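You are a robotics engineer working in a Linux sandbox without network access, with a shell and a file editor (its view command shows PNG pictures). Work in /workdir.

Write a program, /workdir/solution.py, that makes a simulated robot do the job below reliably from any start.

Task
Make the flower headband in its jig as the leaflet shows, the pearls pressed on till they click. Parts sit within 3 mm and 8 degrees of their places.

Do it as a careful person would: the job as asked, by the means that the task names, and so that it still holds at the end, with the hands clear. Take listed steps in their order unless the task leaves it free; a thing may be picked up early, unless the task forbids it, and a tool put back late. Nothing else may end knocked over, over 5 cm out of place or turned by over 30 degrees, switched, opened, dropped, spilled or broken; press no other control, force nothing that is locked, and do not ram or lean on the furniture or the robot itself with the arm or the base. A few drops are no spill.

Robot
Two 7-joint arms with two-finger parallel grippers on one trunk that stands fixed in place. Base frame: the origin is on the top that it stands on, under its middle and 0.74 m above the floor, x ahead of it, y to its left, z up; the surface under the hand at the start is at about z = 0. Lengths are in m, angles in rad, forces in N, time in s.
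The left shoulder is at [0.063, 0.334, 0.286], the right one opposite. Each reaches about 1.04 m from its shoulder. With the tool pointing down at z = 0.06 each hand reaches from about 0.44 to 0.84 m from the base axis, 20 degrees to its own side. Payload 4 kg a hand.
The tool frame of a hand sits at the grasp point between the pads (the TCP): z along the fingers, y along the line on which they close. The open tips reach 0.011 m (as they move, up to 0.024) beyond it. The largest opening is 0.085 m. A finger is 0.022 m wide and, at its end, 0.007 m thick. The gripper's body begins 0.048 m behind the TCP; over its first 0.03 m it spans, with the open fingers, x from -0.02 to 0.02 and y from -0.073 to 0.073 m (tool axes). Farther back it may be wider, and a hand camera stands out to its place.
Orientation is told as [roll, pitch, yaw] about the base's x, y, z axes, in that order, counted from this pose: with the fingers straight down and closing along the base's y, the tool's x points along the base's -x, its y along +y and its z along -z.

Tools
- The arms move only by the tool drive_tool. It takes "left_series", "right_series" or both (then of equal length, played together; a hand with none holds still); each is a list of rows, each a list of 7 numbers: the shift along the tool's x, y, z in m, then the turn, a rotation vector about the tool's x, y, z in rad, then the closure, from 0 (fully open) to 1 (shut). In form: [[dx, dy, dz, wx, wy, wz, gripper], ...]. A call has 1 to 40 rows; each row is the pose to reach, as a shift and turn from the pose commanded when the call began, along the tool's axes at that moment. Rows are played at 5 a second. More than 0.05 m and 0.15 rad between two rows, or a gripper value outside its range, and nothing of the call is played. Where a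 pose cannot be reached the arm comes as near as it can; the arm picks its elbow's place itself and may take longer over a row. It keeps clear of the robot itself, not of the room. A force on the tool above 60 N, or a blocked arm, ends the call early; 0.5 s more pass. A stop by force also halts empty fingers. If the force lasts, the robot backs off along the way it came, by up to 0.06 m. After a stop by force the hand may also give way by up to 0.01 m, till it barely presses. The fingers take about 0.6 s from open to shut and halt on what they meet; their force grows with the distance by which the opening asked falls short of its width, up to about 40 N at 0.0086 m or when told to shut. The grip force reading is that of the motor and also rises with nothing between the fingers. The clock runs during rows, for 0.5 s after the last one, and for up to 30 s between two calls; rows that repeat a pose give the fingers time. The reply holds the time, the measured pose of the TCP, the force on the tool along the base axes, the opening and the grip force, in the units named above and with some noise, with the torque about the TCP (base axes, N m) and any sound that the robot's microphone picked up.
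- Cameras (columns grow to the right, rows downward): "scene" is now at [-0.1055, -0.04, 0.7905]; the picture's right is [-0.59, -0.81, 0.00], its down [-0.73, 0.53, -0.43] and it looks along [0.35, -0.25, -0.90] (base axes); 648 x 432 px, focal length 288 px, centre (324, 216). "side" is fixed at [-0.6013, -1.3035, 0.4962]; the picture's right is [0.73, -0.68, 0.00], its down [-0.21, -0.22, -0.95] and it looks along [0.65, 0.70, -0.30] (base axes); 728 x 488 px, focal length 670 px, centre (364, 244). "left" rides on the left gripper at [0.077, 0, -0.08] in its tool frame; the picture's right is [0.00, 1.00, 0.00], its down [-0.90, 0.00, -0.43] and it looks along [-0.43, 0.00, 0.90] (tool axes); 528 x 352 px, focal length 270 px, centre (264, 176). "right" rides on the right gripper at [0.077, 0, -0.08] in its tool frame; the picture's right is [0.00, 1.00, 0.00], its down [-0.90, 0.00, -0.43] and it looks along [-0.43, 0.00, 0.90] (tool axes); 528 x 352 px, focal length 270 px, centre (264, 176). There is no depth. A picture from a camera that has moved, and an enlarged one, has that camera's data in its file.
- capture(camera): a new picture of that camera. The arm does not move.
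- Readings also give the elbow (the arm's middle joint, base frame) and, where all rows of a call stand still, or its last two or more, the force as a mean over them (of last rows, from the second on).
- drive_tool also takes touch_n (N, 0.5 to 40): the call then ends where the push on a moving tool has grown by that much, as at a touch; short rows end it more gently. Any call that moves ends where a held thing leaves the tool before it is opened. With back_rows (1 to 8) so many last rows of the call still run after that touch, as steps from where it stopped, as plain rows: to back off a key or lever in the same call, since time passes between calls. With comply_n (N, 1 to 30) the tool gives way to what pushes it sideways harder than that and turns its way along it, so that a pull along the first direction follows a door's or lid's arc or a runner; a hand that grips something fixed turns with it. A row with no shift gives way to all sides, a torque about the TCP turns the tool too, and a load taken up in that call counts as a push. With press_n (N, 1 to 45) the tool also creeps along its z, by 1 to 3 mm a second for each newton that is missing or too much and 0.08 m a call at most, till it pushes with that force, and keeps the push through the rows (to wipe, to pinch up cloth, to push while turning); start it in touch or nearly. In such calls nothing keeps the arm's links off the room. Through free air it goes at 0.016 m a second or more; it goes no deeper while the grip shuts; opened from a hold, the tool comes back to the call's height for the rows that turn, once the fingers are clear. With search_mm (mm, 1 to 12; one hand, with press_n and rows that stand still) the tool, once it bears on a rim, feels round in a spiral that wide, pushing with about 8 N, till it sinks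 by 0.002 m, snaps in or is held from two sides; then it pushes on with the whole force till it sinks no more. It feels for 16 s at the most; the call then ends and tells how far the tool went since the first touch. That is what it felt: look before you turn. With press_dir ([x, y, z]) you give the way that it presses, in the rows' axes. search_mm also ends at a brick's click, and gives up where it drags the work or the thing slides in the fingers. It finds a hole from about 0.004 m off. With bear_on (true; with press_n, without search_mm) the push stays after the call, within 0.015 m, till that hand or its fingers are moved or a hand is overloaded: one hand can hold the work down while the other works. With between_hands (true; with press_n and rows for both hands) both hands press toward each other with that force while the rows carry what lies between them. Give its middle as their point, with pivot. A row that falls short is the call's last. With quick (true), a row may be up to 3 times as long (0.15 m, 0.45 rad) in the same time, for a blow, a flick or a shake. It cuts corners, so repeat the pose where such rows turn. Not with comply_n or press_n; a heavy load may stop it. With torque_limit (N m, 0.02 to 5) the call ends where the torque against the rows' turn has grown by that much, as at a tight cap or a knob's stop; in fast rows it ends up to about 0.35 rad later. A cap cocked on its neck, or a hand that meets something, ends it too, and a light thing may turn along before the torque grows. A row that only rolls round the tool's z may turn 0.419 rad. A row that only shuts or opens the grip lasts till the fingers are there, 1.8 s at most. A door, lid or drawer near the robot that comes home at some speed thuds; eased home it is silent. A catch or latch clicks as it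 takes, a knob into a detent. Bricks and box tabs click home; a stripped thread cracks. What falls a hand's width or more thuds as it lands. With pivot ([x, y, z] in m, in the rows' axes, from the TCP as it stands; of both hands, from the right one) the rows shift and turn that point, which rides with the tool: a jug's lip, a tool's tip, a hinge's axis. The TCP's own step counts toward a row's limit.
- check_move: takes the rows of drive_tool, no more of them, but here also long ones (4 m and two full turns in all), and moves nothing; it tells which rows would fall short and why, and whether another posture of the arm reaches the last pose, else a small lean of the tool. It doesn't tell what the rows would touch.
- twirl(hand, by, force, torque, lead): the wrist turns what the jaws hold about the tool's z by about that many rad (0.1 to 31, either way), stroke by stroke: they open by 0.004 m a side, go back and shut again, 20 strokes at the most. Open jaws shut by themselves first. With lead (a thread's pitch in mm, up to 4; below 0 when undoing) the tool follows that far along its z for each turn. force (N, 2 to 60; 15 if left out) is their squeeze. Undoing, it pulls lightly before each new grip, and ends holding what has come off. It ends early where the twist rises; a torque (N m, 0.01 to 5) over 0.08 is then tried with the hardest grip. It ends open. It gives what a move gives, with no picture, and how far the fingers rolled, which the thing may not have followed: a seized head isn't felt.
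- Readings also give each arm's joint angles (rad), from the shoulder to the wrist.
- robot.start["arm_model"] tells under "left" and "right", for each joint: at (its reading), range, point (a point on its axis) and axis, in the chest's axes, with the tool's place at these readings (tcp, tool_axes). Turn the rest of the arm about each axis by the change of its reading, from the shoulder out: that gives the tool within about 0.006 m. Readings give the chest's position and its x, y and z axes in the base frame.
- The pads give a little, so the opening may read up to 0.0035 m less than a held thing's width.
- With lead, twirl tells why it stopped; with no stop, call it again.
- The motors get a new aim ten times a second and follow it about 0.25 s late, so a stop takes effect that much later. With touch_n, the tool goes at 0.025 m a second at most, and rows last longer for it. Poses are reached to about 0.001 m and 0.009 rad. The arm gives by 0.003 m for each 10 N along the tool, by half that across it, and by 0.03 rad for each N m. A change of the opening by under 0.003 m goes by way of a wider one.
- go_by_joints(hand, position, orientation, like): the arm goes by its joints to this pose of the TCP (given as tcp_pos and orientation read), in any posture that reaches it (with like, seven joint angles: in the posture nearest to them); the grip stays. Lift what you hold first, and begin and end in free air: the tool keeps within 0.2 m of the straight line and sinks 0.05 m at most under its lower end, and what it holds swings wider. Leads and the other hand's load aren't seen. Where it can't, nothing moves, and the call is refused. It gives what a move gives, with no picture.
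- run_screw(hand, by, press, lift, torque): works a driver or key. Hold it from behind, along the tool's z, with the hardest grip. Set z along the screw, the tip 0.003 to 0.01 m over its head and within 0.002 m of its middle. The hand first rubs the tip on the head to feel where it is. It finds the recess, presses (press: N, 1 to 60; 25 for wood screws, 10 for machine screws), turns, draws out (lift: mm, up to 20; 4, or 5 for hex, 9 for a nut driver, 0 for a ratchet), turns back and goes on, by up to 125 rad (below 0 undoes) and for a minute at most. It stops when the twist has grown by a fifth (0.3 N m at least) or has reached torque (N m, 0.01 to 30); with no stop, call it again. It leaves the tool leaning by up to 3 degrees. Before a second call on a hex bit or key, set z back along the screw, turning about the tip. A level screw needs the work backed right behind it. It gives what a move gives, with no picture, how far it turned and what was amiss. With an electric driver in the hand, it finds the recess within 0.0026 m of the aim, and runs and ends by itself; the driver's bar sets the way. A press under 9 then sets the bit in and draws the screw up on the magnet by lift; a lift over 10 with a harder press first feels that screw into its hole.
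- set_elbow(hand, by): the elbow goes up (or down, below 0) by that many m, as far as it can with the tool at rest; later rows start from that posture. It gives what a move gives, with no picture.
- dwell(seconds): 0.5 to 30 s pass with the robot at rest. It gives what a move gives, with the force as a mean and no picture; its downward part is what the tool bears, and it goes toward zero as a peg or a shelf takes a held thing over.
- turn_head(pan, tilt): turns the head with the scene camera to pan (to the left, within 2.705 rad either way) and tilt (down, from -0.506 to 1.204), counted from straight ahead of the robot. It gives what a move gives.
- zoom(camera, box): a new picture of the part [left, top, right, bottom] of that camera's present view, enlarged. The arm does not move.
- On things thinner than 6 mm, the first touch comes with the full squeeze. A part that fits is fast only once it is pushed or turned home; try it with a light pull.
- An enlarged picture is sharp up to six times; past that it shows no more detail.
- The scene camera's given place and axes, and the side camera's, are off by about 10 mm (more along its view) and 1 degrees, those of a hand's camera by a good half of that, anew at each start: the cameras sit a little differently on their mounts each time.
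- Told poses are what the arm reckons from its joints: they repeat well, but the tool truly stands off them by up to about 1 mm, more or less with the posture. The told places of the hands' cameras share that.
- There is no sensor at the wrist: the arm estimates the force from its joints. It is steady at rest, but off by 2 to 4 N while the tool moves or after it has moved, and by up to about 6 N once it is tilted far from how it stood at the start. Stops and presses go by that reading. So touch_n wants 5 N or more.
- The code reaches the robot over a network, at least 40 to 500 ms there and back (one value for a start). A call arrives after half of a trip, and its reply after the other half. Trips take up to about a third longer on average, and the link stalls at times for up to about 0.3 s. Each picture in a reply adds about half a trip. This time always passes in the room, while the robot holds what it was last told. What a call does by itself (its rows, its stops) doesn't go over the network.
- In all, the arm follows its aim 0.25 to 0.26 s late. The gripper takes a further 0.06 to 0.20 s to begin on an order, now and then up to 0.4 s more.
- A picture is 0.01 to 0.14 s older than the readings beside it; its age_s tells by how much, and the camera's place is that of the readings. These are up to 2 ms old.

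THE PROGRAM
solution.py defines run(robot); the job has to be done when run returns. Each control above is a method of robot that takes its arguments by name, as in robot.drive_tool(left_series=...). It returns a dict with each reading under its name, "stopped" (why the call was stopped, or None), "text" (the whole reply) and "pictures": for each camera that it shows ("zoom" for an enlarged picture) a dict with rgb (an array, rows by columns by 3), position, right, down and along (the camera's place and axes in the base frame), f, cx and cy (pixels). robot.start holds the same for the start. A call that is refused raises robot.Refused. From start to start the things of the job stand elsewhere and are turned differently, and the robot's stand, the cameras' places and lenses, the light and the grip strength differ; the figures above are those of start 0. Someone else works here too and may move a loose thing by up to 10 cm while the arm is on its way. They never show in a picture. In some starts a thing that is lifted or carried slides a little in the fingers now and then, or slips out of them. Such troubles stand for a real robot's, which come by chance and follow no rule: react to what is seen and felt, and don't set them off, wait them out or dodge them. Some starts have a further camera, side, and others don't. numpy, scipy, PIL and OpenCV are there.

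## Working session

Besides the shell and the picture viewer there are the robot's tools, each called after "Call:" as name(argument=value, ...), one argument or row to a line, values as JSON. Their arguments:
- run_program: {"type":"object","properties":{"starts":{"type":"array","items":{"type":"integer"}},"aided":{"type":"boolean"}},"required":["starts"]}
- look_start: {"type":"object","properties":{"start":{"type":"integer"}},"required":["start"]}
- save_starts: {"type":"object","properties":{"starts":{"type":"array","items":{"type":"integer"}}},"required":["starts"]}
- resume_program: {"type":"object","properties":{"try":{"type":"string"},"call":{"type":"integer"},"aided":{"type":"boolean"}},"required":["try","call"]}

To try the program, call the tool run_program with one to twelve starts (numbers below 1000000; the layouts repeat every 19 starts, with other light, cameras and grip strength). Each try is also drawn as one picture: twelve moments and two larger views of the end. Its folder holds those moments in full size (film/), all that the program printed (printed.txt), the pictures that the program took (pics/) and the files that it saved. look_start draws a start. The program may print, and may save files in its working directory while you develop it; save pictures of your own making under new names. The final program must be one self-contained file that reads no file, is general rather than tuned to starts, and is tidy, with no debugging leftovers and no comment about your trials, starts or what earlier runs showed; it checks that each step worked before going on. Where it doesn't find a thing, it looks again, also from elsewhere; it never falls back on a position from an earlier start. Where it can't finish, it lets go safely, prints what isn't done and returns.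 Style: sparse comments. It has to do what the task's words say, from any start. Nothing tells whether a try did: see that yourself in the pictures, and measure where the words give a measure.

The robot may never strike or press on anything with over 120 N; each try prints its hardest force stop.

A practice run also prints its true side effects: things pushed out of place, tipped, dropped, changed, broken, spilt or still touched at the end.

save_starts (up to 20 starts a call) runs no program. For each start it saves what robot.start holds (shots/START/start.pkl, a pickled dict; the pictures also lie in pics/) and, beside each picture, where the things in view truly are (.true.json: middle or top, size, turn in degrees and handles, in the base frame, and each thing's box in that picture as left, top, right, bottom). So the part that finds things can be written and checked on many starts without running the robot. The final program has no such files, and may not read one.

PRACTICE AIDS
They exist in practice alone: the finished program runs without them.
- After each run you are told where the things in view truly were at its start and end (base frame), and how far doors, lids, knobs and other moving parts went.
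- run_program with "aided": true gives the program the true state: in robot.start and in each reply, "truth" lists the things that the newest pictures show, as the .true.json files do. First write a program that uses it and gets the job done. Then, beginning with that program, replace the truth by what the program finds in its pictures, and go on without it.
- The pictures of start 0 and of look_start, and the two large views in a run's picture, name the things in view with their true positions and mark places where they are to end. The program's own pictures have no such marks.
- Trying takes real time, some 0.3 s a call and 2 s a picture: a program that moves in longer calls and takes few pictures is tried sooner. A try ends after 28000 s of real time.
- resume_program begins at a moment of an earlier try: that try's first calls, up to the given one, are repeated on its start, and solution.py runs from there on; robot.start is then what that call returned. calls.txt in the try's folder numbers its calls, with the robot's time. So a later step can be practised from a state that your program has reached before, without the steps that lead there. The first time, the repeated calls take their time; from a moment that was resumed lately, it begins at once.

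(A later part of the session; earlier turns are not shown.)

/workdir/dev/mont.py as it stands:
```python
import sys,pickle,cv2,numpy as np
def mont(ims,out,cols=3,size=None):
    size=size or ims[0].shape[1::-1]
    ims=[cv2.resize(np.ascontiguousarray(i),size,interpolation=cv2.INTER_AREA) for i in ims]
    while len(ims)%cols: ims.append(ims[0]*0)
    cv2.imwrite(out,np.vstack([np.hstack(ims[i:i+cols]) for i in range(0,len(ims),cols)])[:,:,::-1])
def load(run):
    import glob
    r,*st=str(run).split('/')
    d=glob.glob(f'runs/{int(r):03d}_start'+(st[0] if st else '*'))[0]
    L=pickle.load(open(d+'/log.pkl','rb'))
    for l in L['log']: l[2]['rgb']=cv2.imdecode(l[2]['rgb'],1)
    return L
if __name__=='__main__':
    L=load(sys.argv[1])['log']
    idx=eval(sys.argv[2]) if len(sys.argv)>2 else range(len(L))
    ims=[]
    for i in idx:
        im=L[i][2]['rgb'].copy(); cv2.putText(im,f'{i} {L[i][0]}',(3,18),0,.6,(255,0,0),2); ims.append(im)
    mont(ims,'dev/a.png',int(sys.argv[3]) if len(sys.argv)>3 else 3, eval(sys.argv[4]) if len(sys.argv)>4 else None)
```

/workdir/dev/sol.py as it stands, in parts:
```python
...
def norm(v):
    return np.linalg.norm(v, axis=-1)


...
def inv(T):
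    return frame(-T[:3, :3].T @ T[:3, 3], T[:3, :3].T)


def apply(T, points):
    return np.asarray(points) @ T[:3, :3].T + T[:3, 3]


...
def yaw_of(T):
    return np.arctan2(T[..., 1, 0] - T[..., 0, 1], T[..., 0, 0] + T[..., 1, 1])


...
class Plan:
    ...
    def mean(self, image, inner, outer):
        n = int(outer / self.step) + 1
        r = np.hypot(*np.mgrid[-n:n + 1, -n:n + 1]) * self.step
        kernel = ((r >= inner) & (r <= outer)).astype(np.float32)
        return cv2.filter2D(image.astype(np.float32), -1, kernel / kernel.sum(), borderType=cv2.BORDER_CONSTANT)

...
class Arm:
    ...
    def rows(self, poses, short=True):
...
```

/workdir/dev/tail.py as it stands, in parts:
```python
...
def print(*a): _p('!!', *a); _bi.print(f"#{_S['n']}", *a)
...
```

View /workdir/runs/023_start205/film.png

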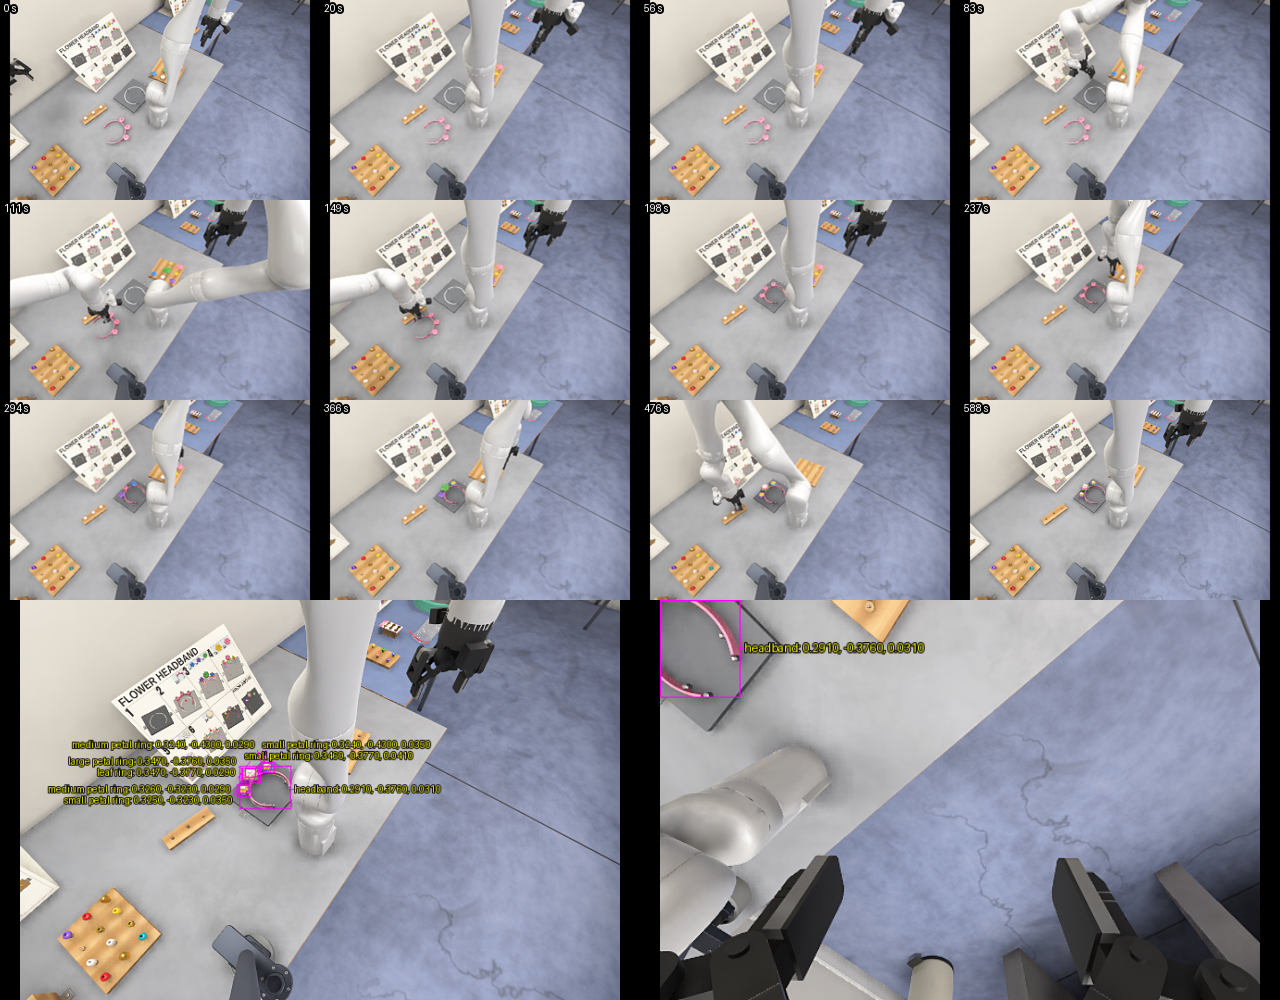

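```bash
cd /workdir && cat > dev/z7.py <<'E'
import glob,pickle,collections,sys,re
from dbg import *
N = {'green': 'leaf ring', 'blue': 'medium petal ring', 'purple': 'medium petal ring'}
B=[];C=[]
for f in sorted(glob.glob('runs/01[5-7]*/log.pkl')+glob.glob('runs/019*/log.pkl')+glob.glob('runs/02[0-2]*/log.pkl')):
    L=pickle.load(open(f,'rb')); st=int(re.search(r'start(\d+)',f)[1])%19
    if st in (5,6): continue
    true=np.array([.27,round((L['jig'][1,3]-.025)/.05)*.05+.025]); J={}; rows=collections.defaultdict(list)
    for F in L['fits']:
        i=F['views'][0][0]
        if i is None: continue
        cam=L['log'][i][1]
        if F['who']=='calibrate' and F['kind']=='arc': J[cam]=F['out'][0]
        if F['spread'] is None and F['kind'] in N and F['out'][1] and L['log'][i][0].endswith('observe'):
            p=F['out'][0][:3,3]; c=[np.array(t['centre']) for t in L['log'][i][3]['truth'] if t['name']==N[F['kind']]]
            if not c: continue
            q=min(c,key=lambda c:norm(c-p))
            if norm(p-q)<.005:
                loc=apply(inv(J[cam]),p)[:2]-(q[:2]-true); rows[(cam,tuple(F['views'][0][1][:3,3].round(2)))].append(loc)
    for k,v in rows.items():
        if len(v)>=3: B.append((norm(np.mean(v,0))*1e3,f[5:-8],k[0],np.mean(v,0)*1e3,len(v)))
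    C+= [np.degrees(yaw_of(j)) for j in J.values()]
B.sort(key=lambda b:-b[0]); print(len(B),np.percentile([b[0] for b in B],[50,75,90,95,100])); [print(b) for b in B[:10]]
print('jig yaw err',np.percentile(np.abs(C),[50,75,90,95,100]))
E
OMP_NUM_THREADS=1 python3 dev/z7.py | cut -c1-140
```

```text
313 [0.41 0.56 0.78 0.9  3.54]
(np.float64(3.53695182953432), '021_start20', 'right', array([-3.5 ,  0.48]), 3)
(np.float64(2.1735368313513743), '021_start20', 'right', array([-2.16, -0.21]), 9)
(np.float64(2.1016174475052414), '021_start20', 'right', array([-2.05,  0.45]), 4)
(np.float64(1.949472942033441), '021_start20', 'right', array([-1.95,  0.01]), 9)
(np.float64(1.7510414365910325), '021_start20', 'right', array([-1.65, -0.59]), 10)
(np.float64(1.5066107056495492), '020_start20', 'right', array([-1.5, -0.1]), 5)
(np.float64(1.2549710914241534), '022_start34', 'right', array([-0.08,  1.25]), 9)
(np.float64(1.2116927161393898), '021_start22', 'left', array([-0.32, -1.17]), 3)
(np.float64(1.2025496656314292), '021_start20', 'right', array([-1.2 , -0.05]), 3)
(np.float64(1.124649513664116), '020_start29', 'right', array([-0.7 , -0.88]), 7)
jig yaw err [0.12 0.19 0.32 0.41 0.65]
```

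```bash
cd /workdir && md5sum solution.py && wc -l solution.py && ls && ls src src_v6 && diff -r src src_v6 && echo same && ls runs | tail -15
```

```text
5b175848cee44213a8306eb05c3a8ade  solution.py
1740 solution.py
dev
pics
runs
shots
solution.py
src
src_v1
src_v2
src_v3
src_v4
src_v5
src_v6
start0
src:
a_head.py
b_view.py
c_fit.py
d_arm.py
e_plan.py
f_job.py

src_v6:
a_head.py
b_view.py
c_fit.py
d_arm.py
e_plan.py
f_job.py
same
022_start30
022_start34
022_start35
023_start200
023_start201
023_start202
023_start203
023_start204
023_start205
023_start206
023_start207
023_start208
023_start209
023_start210
023_start211
```

```bash
cd /workdir && cat src/f_job.py
```

```text
# ---------------------------------------------------------------- the job

Placed = namedtuple('Placed', 'kind post place')
SIGHTS = [(0.27, (0, -0.2)), (0.21, (0.4, -0.28)), (0.28, (-0.4, -0.05)),
          (0.19, (0, -0.22)), (0.27, (0.35, 0)), (0.21, (-0.4, -0.28))]
SPARE_SPOT = np.array([-0.008, 0, 0])


def resting(kind, pose):
    """The pose set level on the table, a board or a pedestal, if it is that near one."""
    for height in np.array([0, BOARD_TOP, PEDESTAL]) + foot_of(kind):
        if abs(pose[2, 3] - height) < 0.002 and tilt_of(pose) < 0.03:
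            return frame([*pose[:2, 3], height], yaw=yaw_of(pose))
    return pose


def carrying(kind, pose):
    return frame([*pose[:2, 3], CARRY_Z + half_height(kind, pose) - 0.02 * (kind == 'band')], pose[:3, :3])


def sits_right(kind, off, slack):
    """Whether a part with this pose in the frame of its place is well within what the job allows."""
    if kind == 'band':
        marks = np.array([post_foot(post) for post in POSTS] + [np.zeros(3)])
        errors = apply(off, marks) - marks
        return norm(errors[:, :2]).max() < 0.0017 * slack and abs(errors[:, 2]).max() < 0.003 * slack
    square = kind == 'pearl' or (tilt_of(off) < deg(6) and abs(yaw_of(off)) < deg(4) * slack)
    return square and abs(off[2, 3]) < 0.0025 * slack


class Job:
    def __init__(self, robot):
        self.robot = robot
        self.arms = [Arm(robot, side) for side in ('left', 'right')]
        self.room = Room(self.arms)
        self.room.pan = robot.start['head pan, tilt'][0]
        self.busy = None
        self.scene = robot.start['pictures']['scene']
        self.scene_grey, self.scene_fix = grey_of(self.scene['rgb']), np.zeros(6)
        self.todo, self.made = [('band', 'jig')] + STEPS, []
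        self.leads, self.dismissed = {kind: [] for kind, _ in self.todo}, []
        self.board_yaw = None
        self.boards, self.pedestals = [], []
        self.whereabouts = None

    def make(self):
        self.survey()
        while self.todo:
            self.do_step(*self.todo[0])
            self.todo.pop(0)
        self.check_all()

    def survey(self):
        self.find_jig()
        for arm in self.arms:
            self.park(arm)
        whole, tiles = self.scene_view(), list(self.scene_tiles())
        seen = self.find_jig(whole)
        for arm in sorted(self.arms, key=lambda arm: -norm(arm.shoulder - seen[:3, 3])):
            self.calibrate(arm)
        if not self.able_arms():
            raise Trouble('neither hand got a good look at the jig')
        self.scene_fix = step_to(whole.told, self.room.jig @ inv(seen) @ whole.told)
        for view, centre in tiles:
            view.pose = nudged(view.told, self.scene_fix)
            self.note(view, centre, 0.25)

    def able_arms(self):
        return [arm for arm in self.arms if arm.jig is not None]

    # ---- getting about

    def travel(self, arm, pose, band=None):
        if self.busy not in (None, arm):
            self.park(self.busy)
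        self.busy = arm
        spheres = hand_spheres(max(arm.opening, arm.width), band)
        for route in self.room.routes(arm, arm.aim, pose, spheres, arm.present_twist())[:5]:
            if arm.can_follow(route):
                return arm.drive(route + [pose])
        return False

    def park(self, arm):
        self.busy = None
        twist = np.clip(arm.present_twist(), -1.2, 1.2)
        for bearing in arm.outward * deg([110, 80, 50, 20, -10, -25, -40]):
            pose = pointing([*(arm.shoulder + 0.29 * heading(bearing))[:2], PARK_Z], bearing + twist + pi)
            if self.room.clearance(pose[None], hand_spheres(FULL_OPENING))[0] > 0.03 and self.travel(arm, pose):
                break
        self.busy = None

    def withdraw(self):
        if self.busy is not None:
            self.park(self.busy)

    def go_see(self, arm, target, distance, **wishes):
        arm.opening = FULL_OPENING
        return any(self.travel(arm, pose) for _, pose in self.room.viewpoints(arm, target, distance, **wishes)[:8])

    # ---- the jig and the cameras

    def scene_view(self, centre=None):
        if centre is not None:
            self.room.pan = float(np.arctan2(centre[1], centre[0]))
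            self.robot.turn_head(pan=self.room.pan, tilt=float(min(np.arctan2(0.79, norm(centre[:2]) + 0.1), 1.2)))
        self.scene = self.robot.capture(camera='scene')['pictures']['scene']
        return View(self.scene, self.scene_grey, self.scene_fix)

    def scene_tiles(self):
        for y in (-0.3, 0, 0.3):
            centre = apply(self.room.jig, [-0.02, y, 0])
            view = View(self.scene, self.scene_grey, self.scene_fix)
            if not view.inside(view.project(centre), 70):
                view = self.scene_view(centre)
            reply = self.robot.zoom(camera='scene', box=zoom_box(self.scene, view.pose, centre, 0.24))
            yield View(reply['pictures']['zoom'], self.scene_grey, self.scene_fix), centre

    def jig_views(self, first):
        yield first or View(self.scene, self.scene_grey)
        for arm in self.arms:
            bearing = arm.bearing(arm.aim)
            self.travel(arm, pointing([*(arm.shoulder + 0.29 * heading(bearing))[:2], PARK_Z], bearing + pi))
            self.busy = None
        for y in (0, -0.4, 0.4):
            yield self.scene_view(np.array([0.3, y, 0]))
        for arm in self.arms:
            yield arm.look()

    def find_jig(self, first=None):
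        for view in self.jig_views(first):
            for _, jig in spot_jig(view, (0.3, 0), 0.8):
                score, leaflet = spot_leaflet(view, jig)
                if score > 0.5:
                    self.room.jig, self.room.leaflet = jig, leaflet
                    return jig
        raise Trouble('the jig and its leaflet were not found')

    def calibrate(self, arm):
        """Finds where the arm's camera really sits, from views of the jig's white line all round."""
        jig, views = self.room.jig, []
        if norm((jig[:3, 3] - arm.shoulder)[:2]) > 0.8:
            return
        for twist, (distance, sight) in zip(np.copysign(1, arm.present_twist()) * np.linspace(2.1, -2.1, 6), SIGHTS):
            if not self.go_see(arm, jig[:3, 3], distance, sight=sight, twist=twist):
                continue
            if not views:
                view = arm.look()
                found = [pose for _, pose in spot_jig(view, jig[:3, 3], 0.16) if abs(yaw_of(inv(jig) @ pose)) < 0.3]
                if not found:
                    continue
                jig = found[0]
            views.append(arm.look(jig[:3, 3], 0.11))
            fit = refine('arc', views, jig, [0.02, 0.02, 0, 0, 0, 0], 0.012, fix=arm.fix)
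            jig, arm.fix = fit.pose, fit.fix
        if len(views) < 3:
            return
        yaw = yaw_of(refine('plate', views, jig, [0.002, 0.002, 0, 0, 0, 0.1], 0.008, least=0.003).pose)
        fit = refine('arc', views, frame(jig[:3, 3], yaw=yaw), [0.02, 0.02, 0, 0, 0, 0], 0.002, fix=arm.fix)
        if fit.share > 0.5:
            arm.jig, arm.fix = fit.pose, fit.fix
            self.room.leaflet = fit.pose @ inv(self.room.jig) @ self.room.leaflet
            self.room.jig = fit.pose

    # ---- finding the parts

    def spot(self, kind, view, centre, half):
        leaflet = self.room.leaflet
        if kind == 'band':
            found = spot_band(view, centre, half, 0.004, leaflet)
        elif kind == 'pearl':
            found = spot_pearls(view, centre, half, PEDESTAL, leaflet)
        else:
            found = spot_rings(view, kind, centre, half, PEDESTAL - 0.003, leaflet)
        known = [point for other, point in self.dismissed if other == kind]
        known += [(self.room.jig @ part.place)[:3, 3] for part in self.made if part.kind == kind]
        return [(score, pose) for score, pose in found
                if np.all(abs(apply(inv(self.room.jig), pose[:3, 3])[:2] - (-0.04, 0)) < (0.3, 0.56))
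                and all(norm(view.at_height(pose[:3, 3], point[2]) - point) > 0.012 for point in known)]

    def note(self, view, centre, half):
        """Keeps what the view shows of the parts still wanted; a hand's view counts for more than the head's."""
        for kind in {kind for kind, _ in self.todo}:
            for score, pose in self.spot(kind, view, centre, half):
                if view.hand is not None or score > 0.1:
                    self.add_lead(kind, score if view.hand is None else 2 * score, pose)

    def drop_leads(self, kind, pose):
        near = [lead for lead in self.leads[kind] if norm((lead[1] - pose)[:2, 3]) < 0.02]
        self.leads[kind] = [lead for lead in self.leads[kind] if all(lead is not other for other in near)]
        return near

    def add_lead(self, kind, score, pose):
        best = max([(score, pose)] + self.drop_leads(kind, pose), key=lambda lead: lead[0])
        self.leads[kind] = sorted(self.leads[kind] + [best], key=lambda lead: -lead[0])

    def wider_looks(self):
        self.withdraw()
        self.scene_view()
        for view, centre in self.scene_tiles():
            self.note(view, centre, 0.25)
        yield
        self.dismissed = []
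        for y, x in itertools.product((0, -0.2, 0.2, -0.4, 0.4), (-0.12, 0.08)):
            centre = apply(self.room.jig, [x, y, 0])
            for arm in sorted(self.able_arms(), key=lambda arm: abs(norm((centre - arm.shoulder)[:2]) - 0.42)):
                if self.go_see(arm, centre, 0.3, sight=(0, -0.15)):
                    self.note(arm.look(), centre, 0.22)
                    break
            yield

    def locate(self, kind, post):
        """Follows the leads, and looks ever more widely, till a hand's camera has measured such a part."""
        for _ in itertools.chain([None], self.wider_looks()):
            for _ in range(6):
                pose = self.inspect(kind, post, self.leads[kind].pop(0)[1]) if self.leads[kind] else None
                if pose is not None:
                    return pose
        raise Trouble(f'no {kind} part was found')

    def inspect(self, kind, post, rough):
        options = self.room.choices(self.able_arms(), kind, rough, grips_for(kind), self.goals(kind, post),
                                    np.empty((0, 4)), self.busy)
        for arm in dict.fromkeys([arm for arm, _, _ in options[:1]] + self.able_arms()):
            if self.go_see(arm, rough[:3, 3], 0.3 if kind == 'band' else 0.21, sight=(0, -0.25)):
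                break
        else:
            return None
        whole = arm.look()
        self.note(whole, rough[:3, 3], 0.16)
        near = self.spot(kind, whole, rough[:3, 3], 0.2 if kind == 'band' else 0.14)
        for _, guess in sorted(near, key=lambda lead: norm((lead[1] - rough)[:2, 3]) - 0.2 * min(lead[0], 0.6))[:4]:
            if norm(step_to(whole.hand[0], arm.pose)) > 0.02:
                break
            self.drop_leads(kind, guess)
            view = arm.look(guess[:3, 3], radius_of(kind) + 0.012)
            pose = self.measure(kind, view, guess, 0.005 if kind == 'band' else 0.003, depth=0.015)
            if kind == 'pearl' and (pose is None or not self.on_pedestal(kind, pose)):
                pose = self.study_pearl(arm, view, guess)
            elif kind in RINGS and (pose is None or tilt_of(pose) > deg(6)):
                pose = self.study_ring(kind, arm, view, guess)
            if pose is not None:
                self.boards = boards_near(whole, pose[:3, 3])
                return self.squared(kind, resting(kind, pose))
            self.dismissed.append((kind, guess[:3, 3]))
        return None

    def side_views(self, arm, point, radius):
        twists = np.copysign(1, arm.present_twist()) * np.array([2.1, 0, -2.1])
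        return [arm.look(point, radius) for twist in twists if self.go_see(arm, point, 0.19, sight=(0, 0), twist=twist)]

    def study_ring(self, kind, arm, view, guess):
        """Measures a ring that may lean on something, from all sides."""
        centres = [view.at_height(guess[:3, 3], z) for z in (0.015, 0.042)]
        fits = [ring_posture(kind, [view], centre, self.covers(kind, centre)) for centre in centres]
        fit = max(fits, key=lambda fit: fit.share)
        if fit.share < 0.55:
            return None
        centre = fit.pose[:3, 3]
        views = [view] + self.side_views(arm, centre, radius_of(kind) + 0.015)
        fit = ring_posture(kind, views, centre, self.covers(kind, centre))
        return fit.pose if fit.share > 0.6 else None

    def study_pearl(self, arm, view, guess):
        centre = find_ball(view, guess[:3, 3], 0.005)
        return None if centre is None else pearl_posture([view] + self.side_views(arm, centre, 0.025), centre)

    def covers(self, kind, point):
        top = point[2] + foot_of(kind)
        return [(centre, radius + 0.001) for centre, radius in self.flowers() if centre[2] > top + 0.003]

    def measure(self, kind, view, pose, reach, also_covered=(), **options):
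        return measure(kind, view, pose, reach, self.covers(kind, pose[:3, 3]) + list(also_covered), **options)

    # ---- what goes where

    def on_pedestal(self, kind, pose):
        return abs(pose[2, 3] - foot_of(kind) - PEDESTAL) < 0.003 and norm((pose - self.room.jig)[:2, 3]) > 0.12

    def squared(self, kind, pose):
        """Rings are held in line with the way they lay on their board: turns the frame to that petal."""
        if kind not in RINGS:
            return pose
        if self.board_yaw is None:
            self.board_yaw = yaw_of(pose)
        turns = like_turns(kind)
        return pose @ frame(yaw=turns[np.argmin(abs(wrap(yaw_of(pose) + turns - self.board_yaw, FLAT_TURNS[1])))])

    def goals(self, kind, post):
        if kind == 'band':
            return [self.room.jig]
        layer = sum(part.post == post for part in self.made)
        seat = post_foot(post) + UP * (BAND_H + RING_H * layer + foot_of(kind))
        return [self.room.jig @ frame(seat, yaw=PETAL_YAW + a) for a in like_turns(kind)]

    def flowers(self):
        return [(apply(self.room.jig, place[:3, 3]) + UP * foot_of(kind), radius_of(kind))
                for kind, _, place in self.made[1:]]

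    def obstacles(self, kind):
        """What the fingers must miss, as discs: x, y, top and radius."""
        edge, out = plate_edges(30)
        on_jig = [((x, y, PIN_H), PIN_R) for x, y in PINS] + [(p, 0.006) for p in edge - 0.006 * out]
        if kind != 'band':
            on_jig += [(post_foot(post) + UP * BAND_H, PAD_R) for post in POSTS]
            on_jig += [(post_foot(post) + UP * height, POST_R) for post, (_, height) in POSTS.items()]
            on_jig += [(p + UP * BAND_H, 0.003) for p in ARC_R * heading(np.linspace(-ARC_END, ARC_END, 50))]
        discs = [(apply(self.room.jig, centre), radius) for centre, radius in on_jig]
        discs += [(apply(self.room.leaflet, [0, y, 0.012]), 0.012) for y in np.linspace(-0.5, 0.5, 50) * LEAFLET_W]
        discs += self.flowers() + [(p, 0.002) for p in self.boards] + [(p, 0.005) for p in self.pedestals]
< truncated lines 312-364 >
...nd, arm, arm.jig)
        else:
            self.thread(kind, post, arm, arm.jig @ place)
        if kind != 'pearl':
            self.straighten(Placed(kind, post, place))
        self.made.append(Placed(kind, post, place))

    def recover(self, kind):
        """Frees the hand, notes where to look for the part, and looks over what is already made."""
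        self.free_hand(kind)
        x, y, z = self.whereabouts[:3, 3]
        self.dismissed = []
        self.add_lead(kind, np.inf, frame([x, y, min(z, PEDESTAL)], yaw=yaw_of(self.whereabouts)))
        if self.busy is not None and norm((self.whereabouts - self.room.jig)[:2, 3]) < 0.15:
            with suppress(Trouble):
                self.check_all()
        for arm in filter(Arm.is_wound_up, self.arms):
            self.withdraw()
            arm.unwind()

    def free_hand(self, kind):
        """Sets down what the hand holds and draws back."""
        arm = self.busy
        if arm is not None and arm.held is not None:
            with suppress(Trouble):
                if arm.is_holding():
                    self.set_down(kind, arm)
            self.whereabouts = arm.pose @ arm.held
            arm.let_go()
        if arm is not None and arm.aim[2, 3] < 0.1:
            arm.rise(HOVER)

    def set_down(self, kind, arm):
        """Lowers what the hand holds till it rests; over the jig, in the free middle of the band."""
        part = arm.pose @ arm.held
        if kind != 'band' and norm((part - arm.jig)[:2, 3]) < 0.15:
            arm.go(carrying(kind, part) @ inv(arm.held), 0.01)
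            part = frame(apply(arm.jig, SPARE_SPOT), part[:3, :3])
            arm.go(carrying(kind, part) @ inv(arm.held), 0.02)
        arm.rise(foot_of(kind) - (arm.pose @ arm.held)[2, 3], 0.003, touch_n=6)

    def grasp(self, kind, arm, grip, pose):
        arm.opening = grip.gape
        if not self.travel(arm, shifted(pose @ grip.hold, UP * HOVER)):
            raise Trouble('no way to it')
        pose = self.measure(kind, arm.look(pose[:3, 3], radius_of(kind) + 0.008), pose, 0.003)
        if pose is None:
            raise Trouble('it no longer lies where it did')
        pick = pose @ grip.hold
        self.room.failed.append(pick)
        if not (arm.go(shifted(pick, UP * 0.03), 0.02) and arm.go(shifted(pick, UP * 0.018), 0.01)
                and arm.go(pick, 0.004, touch_n=8)):
            raise Trouble('the fingers met something')
        off = step_to(arm.pose, pick)
        arm.take(grip._replace(hold=grip.hold @ frame([-off[0], 0, -off[2]])))
        self.room.failed.pop()

    def pick(self, kind, arm, grip, pose):
        self.grasp(kind, arm, grip, pose)
        if self.on_pedestal(kind, pose):
            self.pedestals.append(np.r_[pose[:2, 3], PEDESTAL])
        arm.rise(0.008, 0.004)
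        arm.go(carrying(kind, arm.aim @ arm.held) @ inv(arm.held), 0.015)

    def look_in_hand(self, kind, arm, view=None):
        """Measures how the part has slid or turned in the fingers."""
        expected = arm.pose @ arm.held
        view = view or arm.look(expected[:3, 3], radius_of(kind) + 0.012)
        pose = self.measure(kind, view, expected, 0.006, free=kind != 'band')
        if pose is None:
            return
        if kind != 'band':
            # In the hand's shade a part looks smaller, and so farther, than it is; a true slide shows sideways too.
            moved, sight = (pose - expected)[:3, 3], (pose[:3, 3] - view.eye) / norm(pose[:3, 3] - view.eye)
            farther, most = sight @ moved, 1.5 * norm(np.cross(sight, moved))
            believed = np.clip(farther - np.clip(farther, 0.0004, 0.0016), -most, most)
            pose = shifted(pose, sight * (believed - farther))
        arm.held = inv(arm.pose) @ pose

    def lay(self, kind, arm, goal):
        if not self.travel(arm, carrying(kind, goal) @ inv(arm.held), band=arm.held if kind == 'band' else None):
            raise Trouble('no way to its place')
        if kind == 'band':
            self.look_in_hand(kind, arm)
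        seat = goal @ inv(arm.held)
        for height in (0.028, 0.018):
            arm.go(shifted(seat, UP * height), 0.01)
        arm.go(shifted(seat, UP * 0.0005), 0.002, touch_n=7)
        arm.let_go()
        arm.rise(HOVER)

    def relay(self, kind, pose, arm, grip, place):
        """Moves a part to where it is to be taken up again."""
        self.pick(kind, arm, grip, pose)
        self.whereabouts = arm.jig @ place
        self.lay(kind, arm, self.whereabouts)

    def bring_nearer(self, pose):
        """Lays the band where a hand can take it in a grip that also reaches the jig."""
        discs, grips = self.obstacles('band'), grips_for('band')
        keep_off = self.room.columns + [(*self.room.jig[:2, 3], 0.125, 0)]
        spots = [spot for spot in bare_spots(self.busy.look(), pose)
                 if all(norm(spot[:2, 3] - (x, y)) > radius + radius_of('band') for x, y, radius, _ in keep_off)
                 and len(self.room.choices(self.able_arms(), 'band', spot, grips, [self.room.jig], discs, None)) > 5]
        self.relay('band', pose, *self.plan('band', pose, spots or [pose]))

    def post_shift(self, arm, post, view, hand_disc):
        """How far the post stands off its place, judged by the ring or the pad round it."""
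        kind, _, place = [part for part in self.made if part.post in (post, 'jig')][-1]
        pose = self.measure(kind, view, arm.jig @ place, 0.004, [hand_disc], depth=0.002)
        if pose is None:
            raise Trouble('its post is not to be seen')
        foot = apply(inv(place), post_foot(post) + UP * place[2, 3])
        return (apply(pose, foot) - apply(arm.jig @ place, foot)) * (1, 1, 0)

    def thread(self, kind, post, arm, goal):
        over = carrying(kind, goal) @ inv(arm.held)
        if not (self.travel(arm, shifted(over, 0.022 * heading(yaw_of(over @ DOWN)))) or self.travel(arm, over)):
            raise Trouble('no way to its post')
        lookout, foot = arm.aim, goal[2, 3] - foot_of(kind)
        tip = JIG_TOP + POSTS[post][1] - foot
        arm.heard = ''
        for feel in (False, True, True):
            view = arm.look((goal + arm.pose @ arm.held)[:3, 3] / 2, 0.042)
            self.look_in_hand(kind, arm, view)
            shift = self.post_shift(arm, post, view, ((arm.pose @ arm.held)[:3, 3], radius_of(kind) + 0.002))
            seat = shifted(goal, shift) @ inv(arm.held)
            fingertips = apply(seat, [(side * FINGER_HALF, 0, tip_reach(arm.width)) for side in (1, -1)])
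            low = max(foot - fingertips[:, 2].min() + 0.001, 0.001)
            if low > tip - 0.0035:
                raise Trouble('it has slid too far up the fingers')
            for height in (0.013, 0.008, 0.003):
                arm.go(shifted(seat, UP * (tip + height)), 0.015)
            arm.go(shifted(seat, UP * low), 0.0015, touch_n=10)
            threaded = seat[2, 3] + min(low + 0.002, tip - 0.0025)
            if feel and arm.pose[2, 3] > threaded:
                arm.drive([arm.aim] * 2, press_n=8, search_mm=4)
            if arm.pose[2, 3] < threaded:
                break
            arm.go(shifted(seat, UP * (tip + 0.013)), 0.005)
            arm.go(lookout, 0.015)
        else:
            raise Trouble('it would not go onto its post')
        # The band has play in the jig: the part on the post draws it back to its place.
        arm.go(shifted(arm.aim, UP * max(seat[2, 3] + low - arm.aim[2, 3], 0) - shift), 0.001)
        if kind == 'pearl':
            self.click(arm, goal)
        arm.let_go()
        arm.rise(HOVER)

    def click(self, arm, goal):
        """Presses the pearl home, taking a fresh grip if the fingers were in the way."""
        for _ in range(3):
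            if 'snap' not in arm.heard:
                arm.rise((goal - arm.aim @ arm.held)[2, 3] - 0.005, 0.0015, touch_n=14)
            if 'snap' in arm.heard:
                arm.rise((goal - arm.aim @ arm.held)[2, 3])
                return
            arm.let_go()
            arm.go(shifted(goal, UP * 0.001) @ arm.grip.hold, 0.002)
            arm.take(arm.grip)
        arm.let_go()
        raise Trouble('it did not click')

    # ---- parts that have fallen

    def has_fallen(self, kind, pose):
        posts = apply(self.room.jig, [post_foot(post) for post in POSTS])
        mounted = self.on_pedestal(kind, pose) or norm((posts - pose[:3, 3])[:, :2]).min() < 0.003
        return kind != 'band' and not (mounted and tilt_of(pose) < deg(10))

    def is_overturned(self, kind, pose):
        if kind in RINGS and self.has_fallen(kind, pose):
            return shows_underside(self.busy.look(pose[:3, 3], radius_of(kind) + 0.012), pose)
        return kind == 'pearl' and tilt_of(pose) > deg(30)

    def is_hemmed_in(self, kind, pose):
        pose, discs = frame(pose[:3, 3]) if kind == 'pearl' else pose, self.obstacles(kind)
        upright_grips = grips_for(kind)[::len(LEANS)]
        return tilt_of(pose) > deg(25) or all(grip_room(kind, pose, grip, discs) < 0.0015 for grip in upright_grips)

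    def drag_clear(self, kind, pose, tried):
        """Draws a part away from what it lies against, or over onto its face; tells which way."""
        start = frame(pose[:3, 3])
        inward = (self.room.jig - start)[:3, 3] * (1, 1, 0)
        liked = 0.008 * inward / (norm(inward) + 0.01) - 0.04 * sum(tried)
        if (inv(self.room.leaflet) @ pose)[0, 3] > -0.03 - radius_of(kind):
            # The leaflet stands loose: never toward it.
            liked -= 0.4 * self.room.leaflet[:3, 0]
        for stroke, grips in drags_for(kind, pose, self.obstacles(kind), liked):
            with suppress(Trouble):
                arm, grip, _ = self.plan(kind, start, [shifted(start, stroke)], grips)
                break
        else:
            return np.zeros(3)
        top, arm.opening = start @ grip.hold, 0
        if self.travel(arm, shifted(top, UP * HOVER)) and arm.go(shifted(top, UP * 0.012), 0.015):
            arm.go(shifted(top, UP * -0.003), 0.002, touch_n=5)
            arm.drive([arm.aim] * 3 + line(arm.aim, shifted(arm.aim, stroke), 0.0015), press_n=6)
        return stroke / norm(stroke)

    def spare_spots(self, lying, height, angle=0.0):
        middle = apply(self.room.jig, SPARE_SPOT + UP * height)
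        return [frame(middle, turn(UP * (yaw_of(lying) + a)) @ turn([0, angle, 0])) for a in deg(np.arange(0, 360, 15))]

    def stand_up(self, kind, pose):
        """Lays an overturned part in the middle of the band, tipping it toward upright on the way."""
        for lying, grip, angle, height in tippings(kind, pose):
            if not self.room.failures(lying @ grip.hold) and grip_room(kind, lying, grip, self.obstacles(kind)) > 0.002:
                with suppress(Trouble):
                    arm, grip, place = self.plan(kind, lying, self.spare_spots(lying, height, angle), [grip])
                    break
        else:
            # Lying there, across its present line, it may be in better reach.
            spots, angle = self.spare_spots(lying, foot_of(kind)), 0
            arm, grip, place = self.plan(kind, lying, spots[5:8] + spots[17:20])
        as_seen = inv(lying) @ pose
        self.relay(kind, pose, arm, grip._replace(hold=inv(as_seen) @ grip.hold), place @ as_seen)
        if angle:
            # By any other way back the wrist might fold over.
            self.travel(arm, shifted(lying @ grip.hold, UP * 0.085))
        if angle and kind in RINGS:
            # It stands on its edge now, and is to fall onto the face that was up.
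            self.drag_clear(kind, self.whereabouts, [-self.whereabouts[:3, 2]])

    # ---- checking

    def observe(self, part):
        """Measures a part in its place; if need be in a wider picture, then from another side."""
        kind, _, place = part
        arm, goal = self.busy, self.busy.jig @ place
        middle = apply(goal, [0.01 * (kind == 'band'), 0, 0])
        for margin, elsewhere in ((0.008, False), (0.03, False), (0.015, True)):
            if elsewhere:
                self.go_see(arm, middle, 0.21, sight=(0, -0.25), twist=-np.copysign(1, arm.present_twist()))
            view = arm.look(middle, radius_of(kind) + margin)
            pose = self.measure(kind, view, goal, 0.004, needed=0.5 if kind == 'pearl' else 0.68)
            if pose is not None and norm((pose - goal)[:3, 3]) < 0.008:
                return min((pose @ frame(yaw=a) for a in like_turns(kind)), key=lambda T: abs(yaw_of(inv(goal) @ T)))
        raise Trouble(f'the {kind} part is not in its place')

    def observe_band(self):
        arm, rings = self.busy, self.made[1:4]
        self.go_see(arm, apply(arm.jig, [0.02, 0, 0]), 0.21, sight=(0, -0.25))
        pose = self.observe(Placed('band', 'jig', frame()))
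        if pose[2, 3] > JIG_TOP + 0.003:
            return pose
        if len(rings) < 2:
            return frame([*pose[:2, 3], JIG_TOP], yaw=yaw_of(pose))
        # The flowers hide the pads, and tell the band's turn better than what is left of its outline.
        wanted = np.array([part.place[:3, 3] for part in rings]) * (1, 1, 0)
        seen = apply(inv(arm.jig), [self.observe(part)[:3, 3] for part in rings]) * (1, 1, 0)
        spokes = wanted - wanted.mean(0)
        yaw = np.arctan2(np.cross(spokes, seen)[:, 2].sum(), np.sum(spokes * seen))
        return arm.jig @ frame(seen.mean(0) - turn(UP * yaw) @ wanted.mean(0), yaw=yaw)

    def straighten(self, part):
        """Slides or turns a part true in its place if need be; tells whether it had to."""
        kind, _, place = part
        for attempt in range(5):
            pose = self.observe_band() if kind == 'band' else self.observe(part)
            looker = self.busy
            if sits_right(kind, inv(looker.jig @ place) @ pose, 1 + 0.12 * attempt):
                return attempt > 0
            arm, grip, _ = self.plan(kind, pose, [self.room.jig @ place])
            self.grasp(kind, arm, grip, pose)
            if kind == 'band':
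                arm.held = inv(arm.pose) @ arm.jig @ inv(looker.jig) @ pose
            else:
                self.look_in_hand(kind, arm)
            arm.go(shifted(arm.jig @ place, UP * 0.0003) @ inv(arm.held), 0.001, touch_n=12)
            arm.let_go()
            arm.rise(HOVER)
        raise Trouble(f'the {kind} part would not sit true')

    def check_all(self):
        try:
            for _ in range(3):
                if not any(self.straighten(part) for part in self.made):
                    return
        finally:
            if self.busy is not None and self.busy.held is not None:
                self.busy.let_go()
                self.busy.rise(HOVER)


def run(robot):
    job = Job(robot)
    try:
        job.make()
    except (Trouble, robot.Refused) as trouble:
        left = ', '.join(f'{kind} ({post})' for kind, post in job.todo) or 'the last check'
        print(f'Stopped: {trouble}. Not done: {left}')
    with suppress(Trouble, robot.Refused):
        job.withdraw()
```

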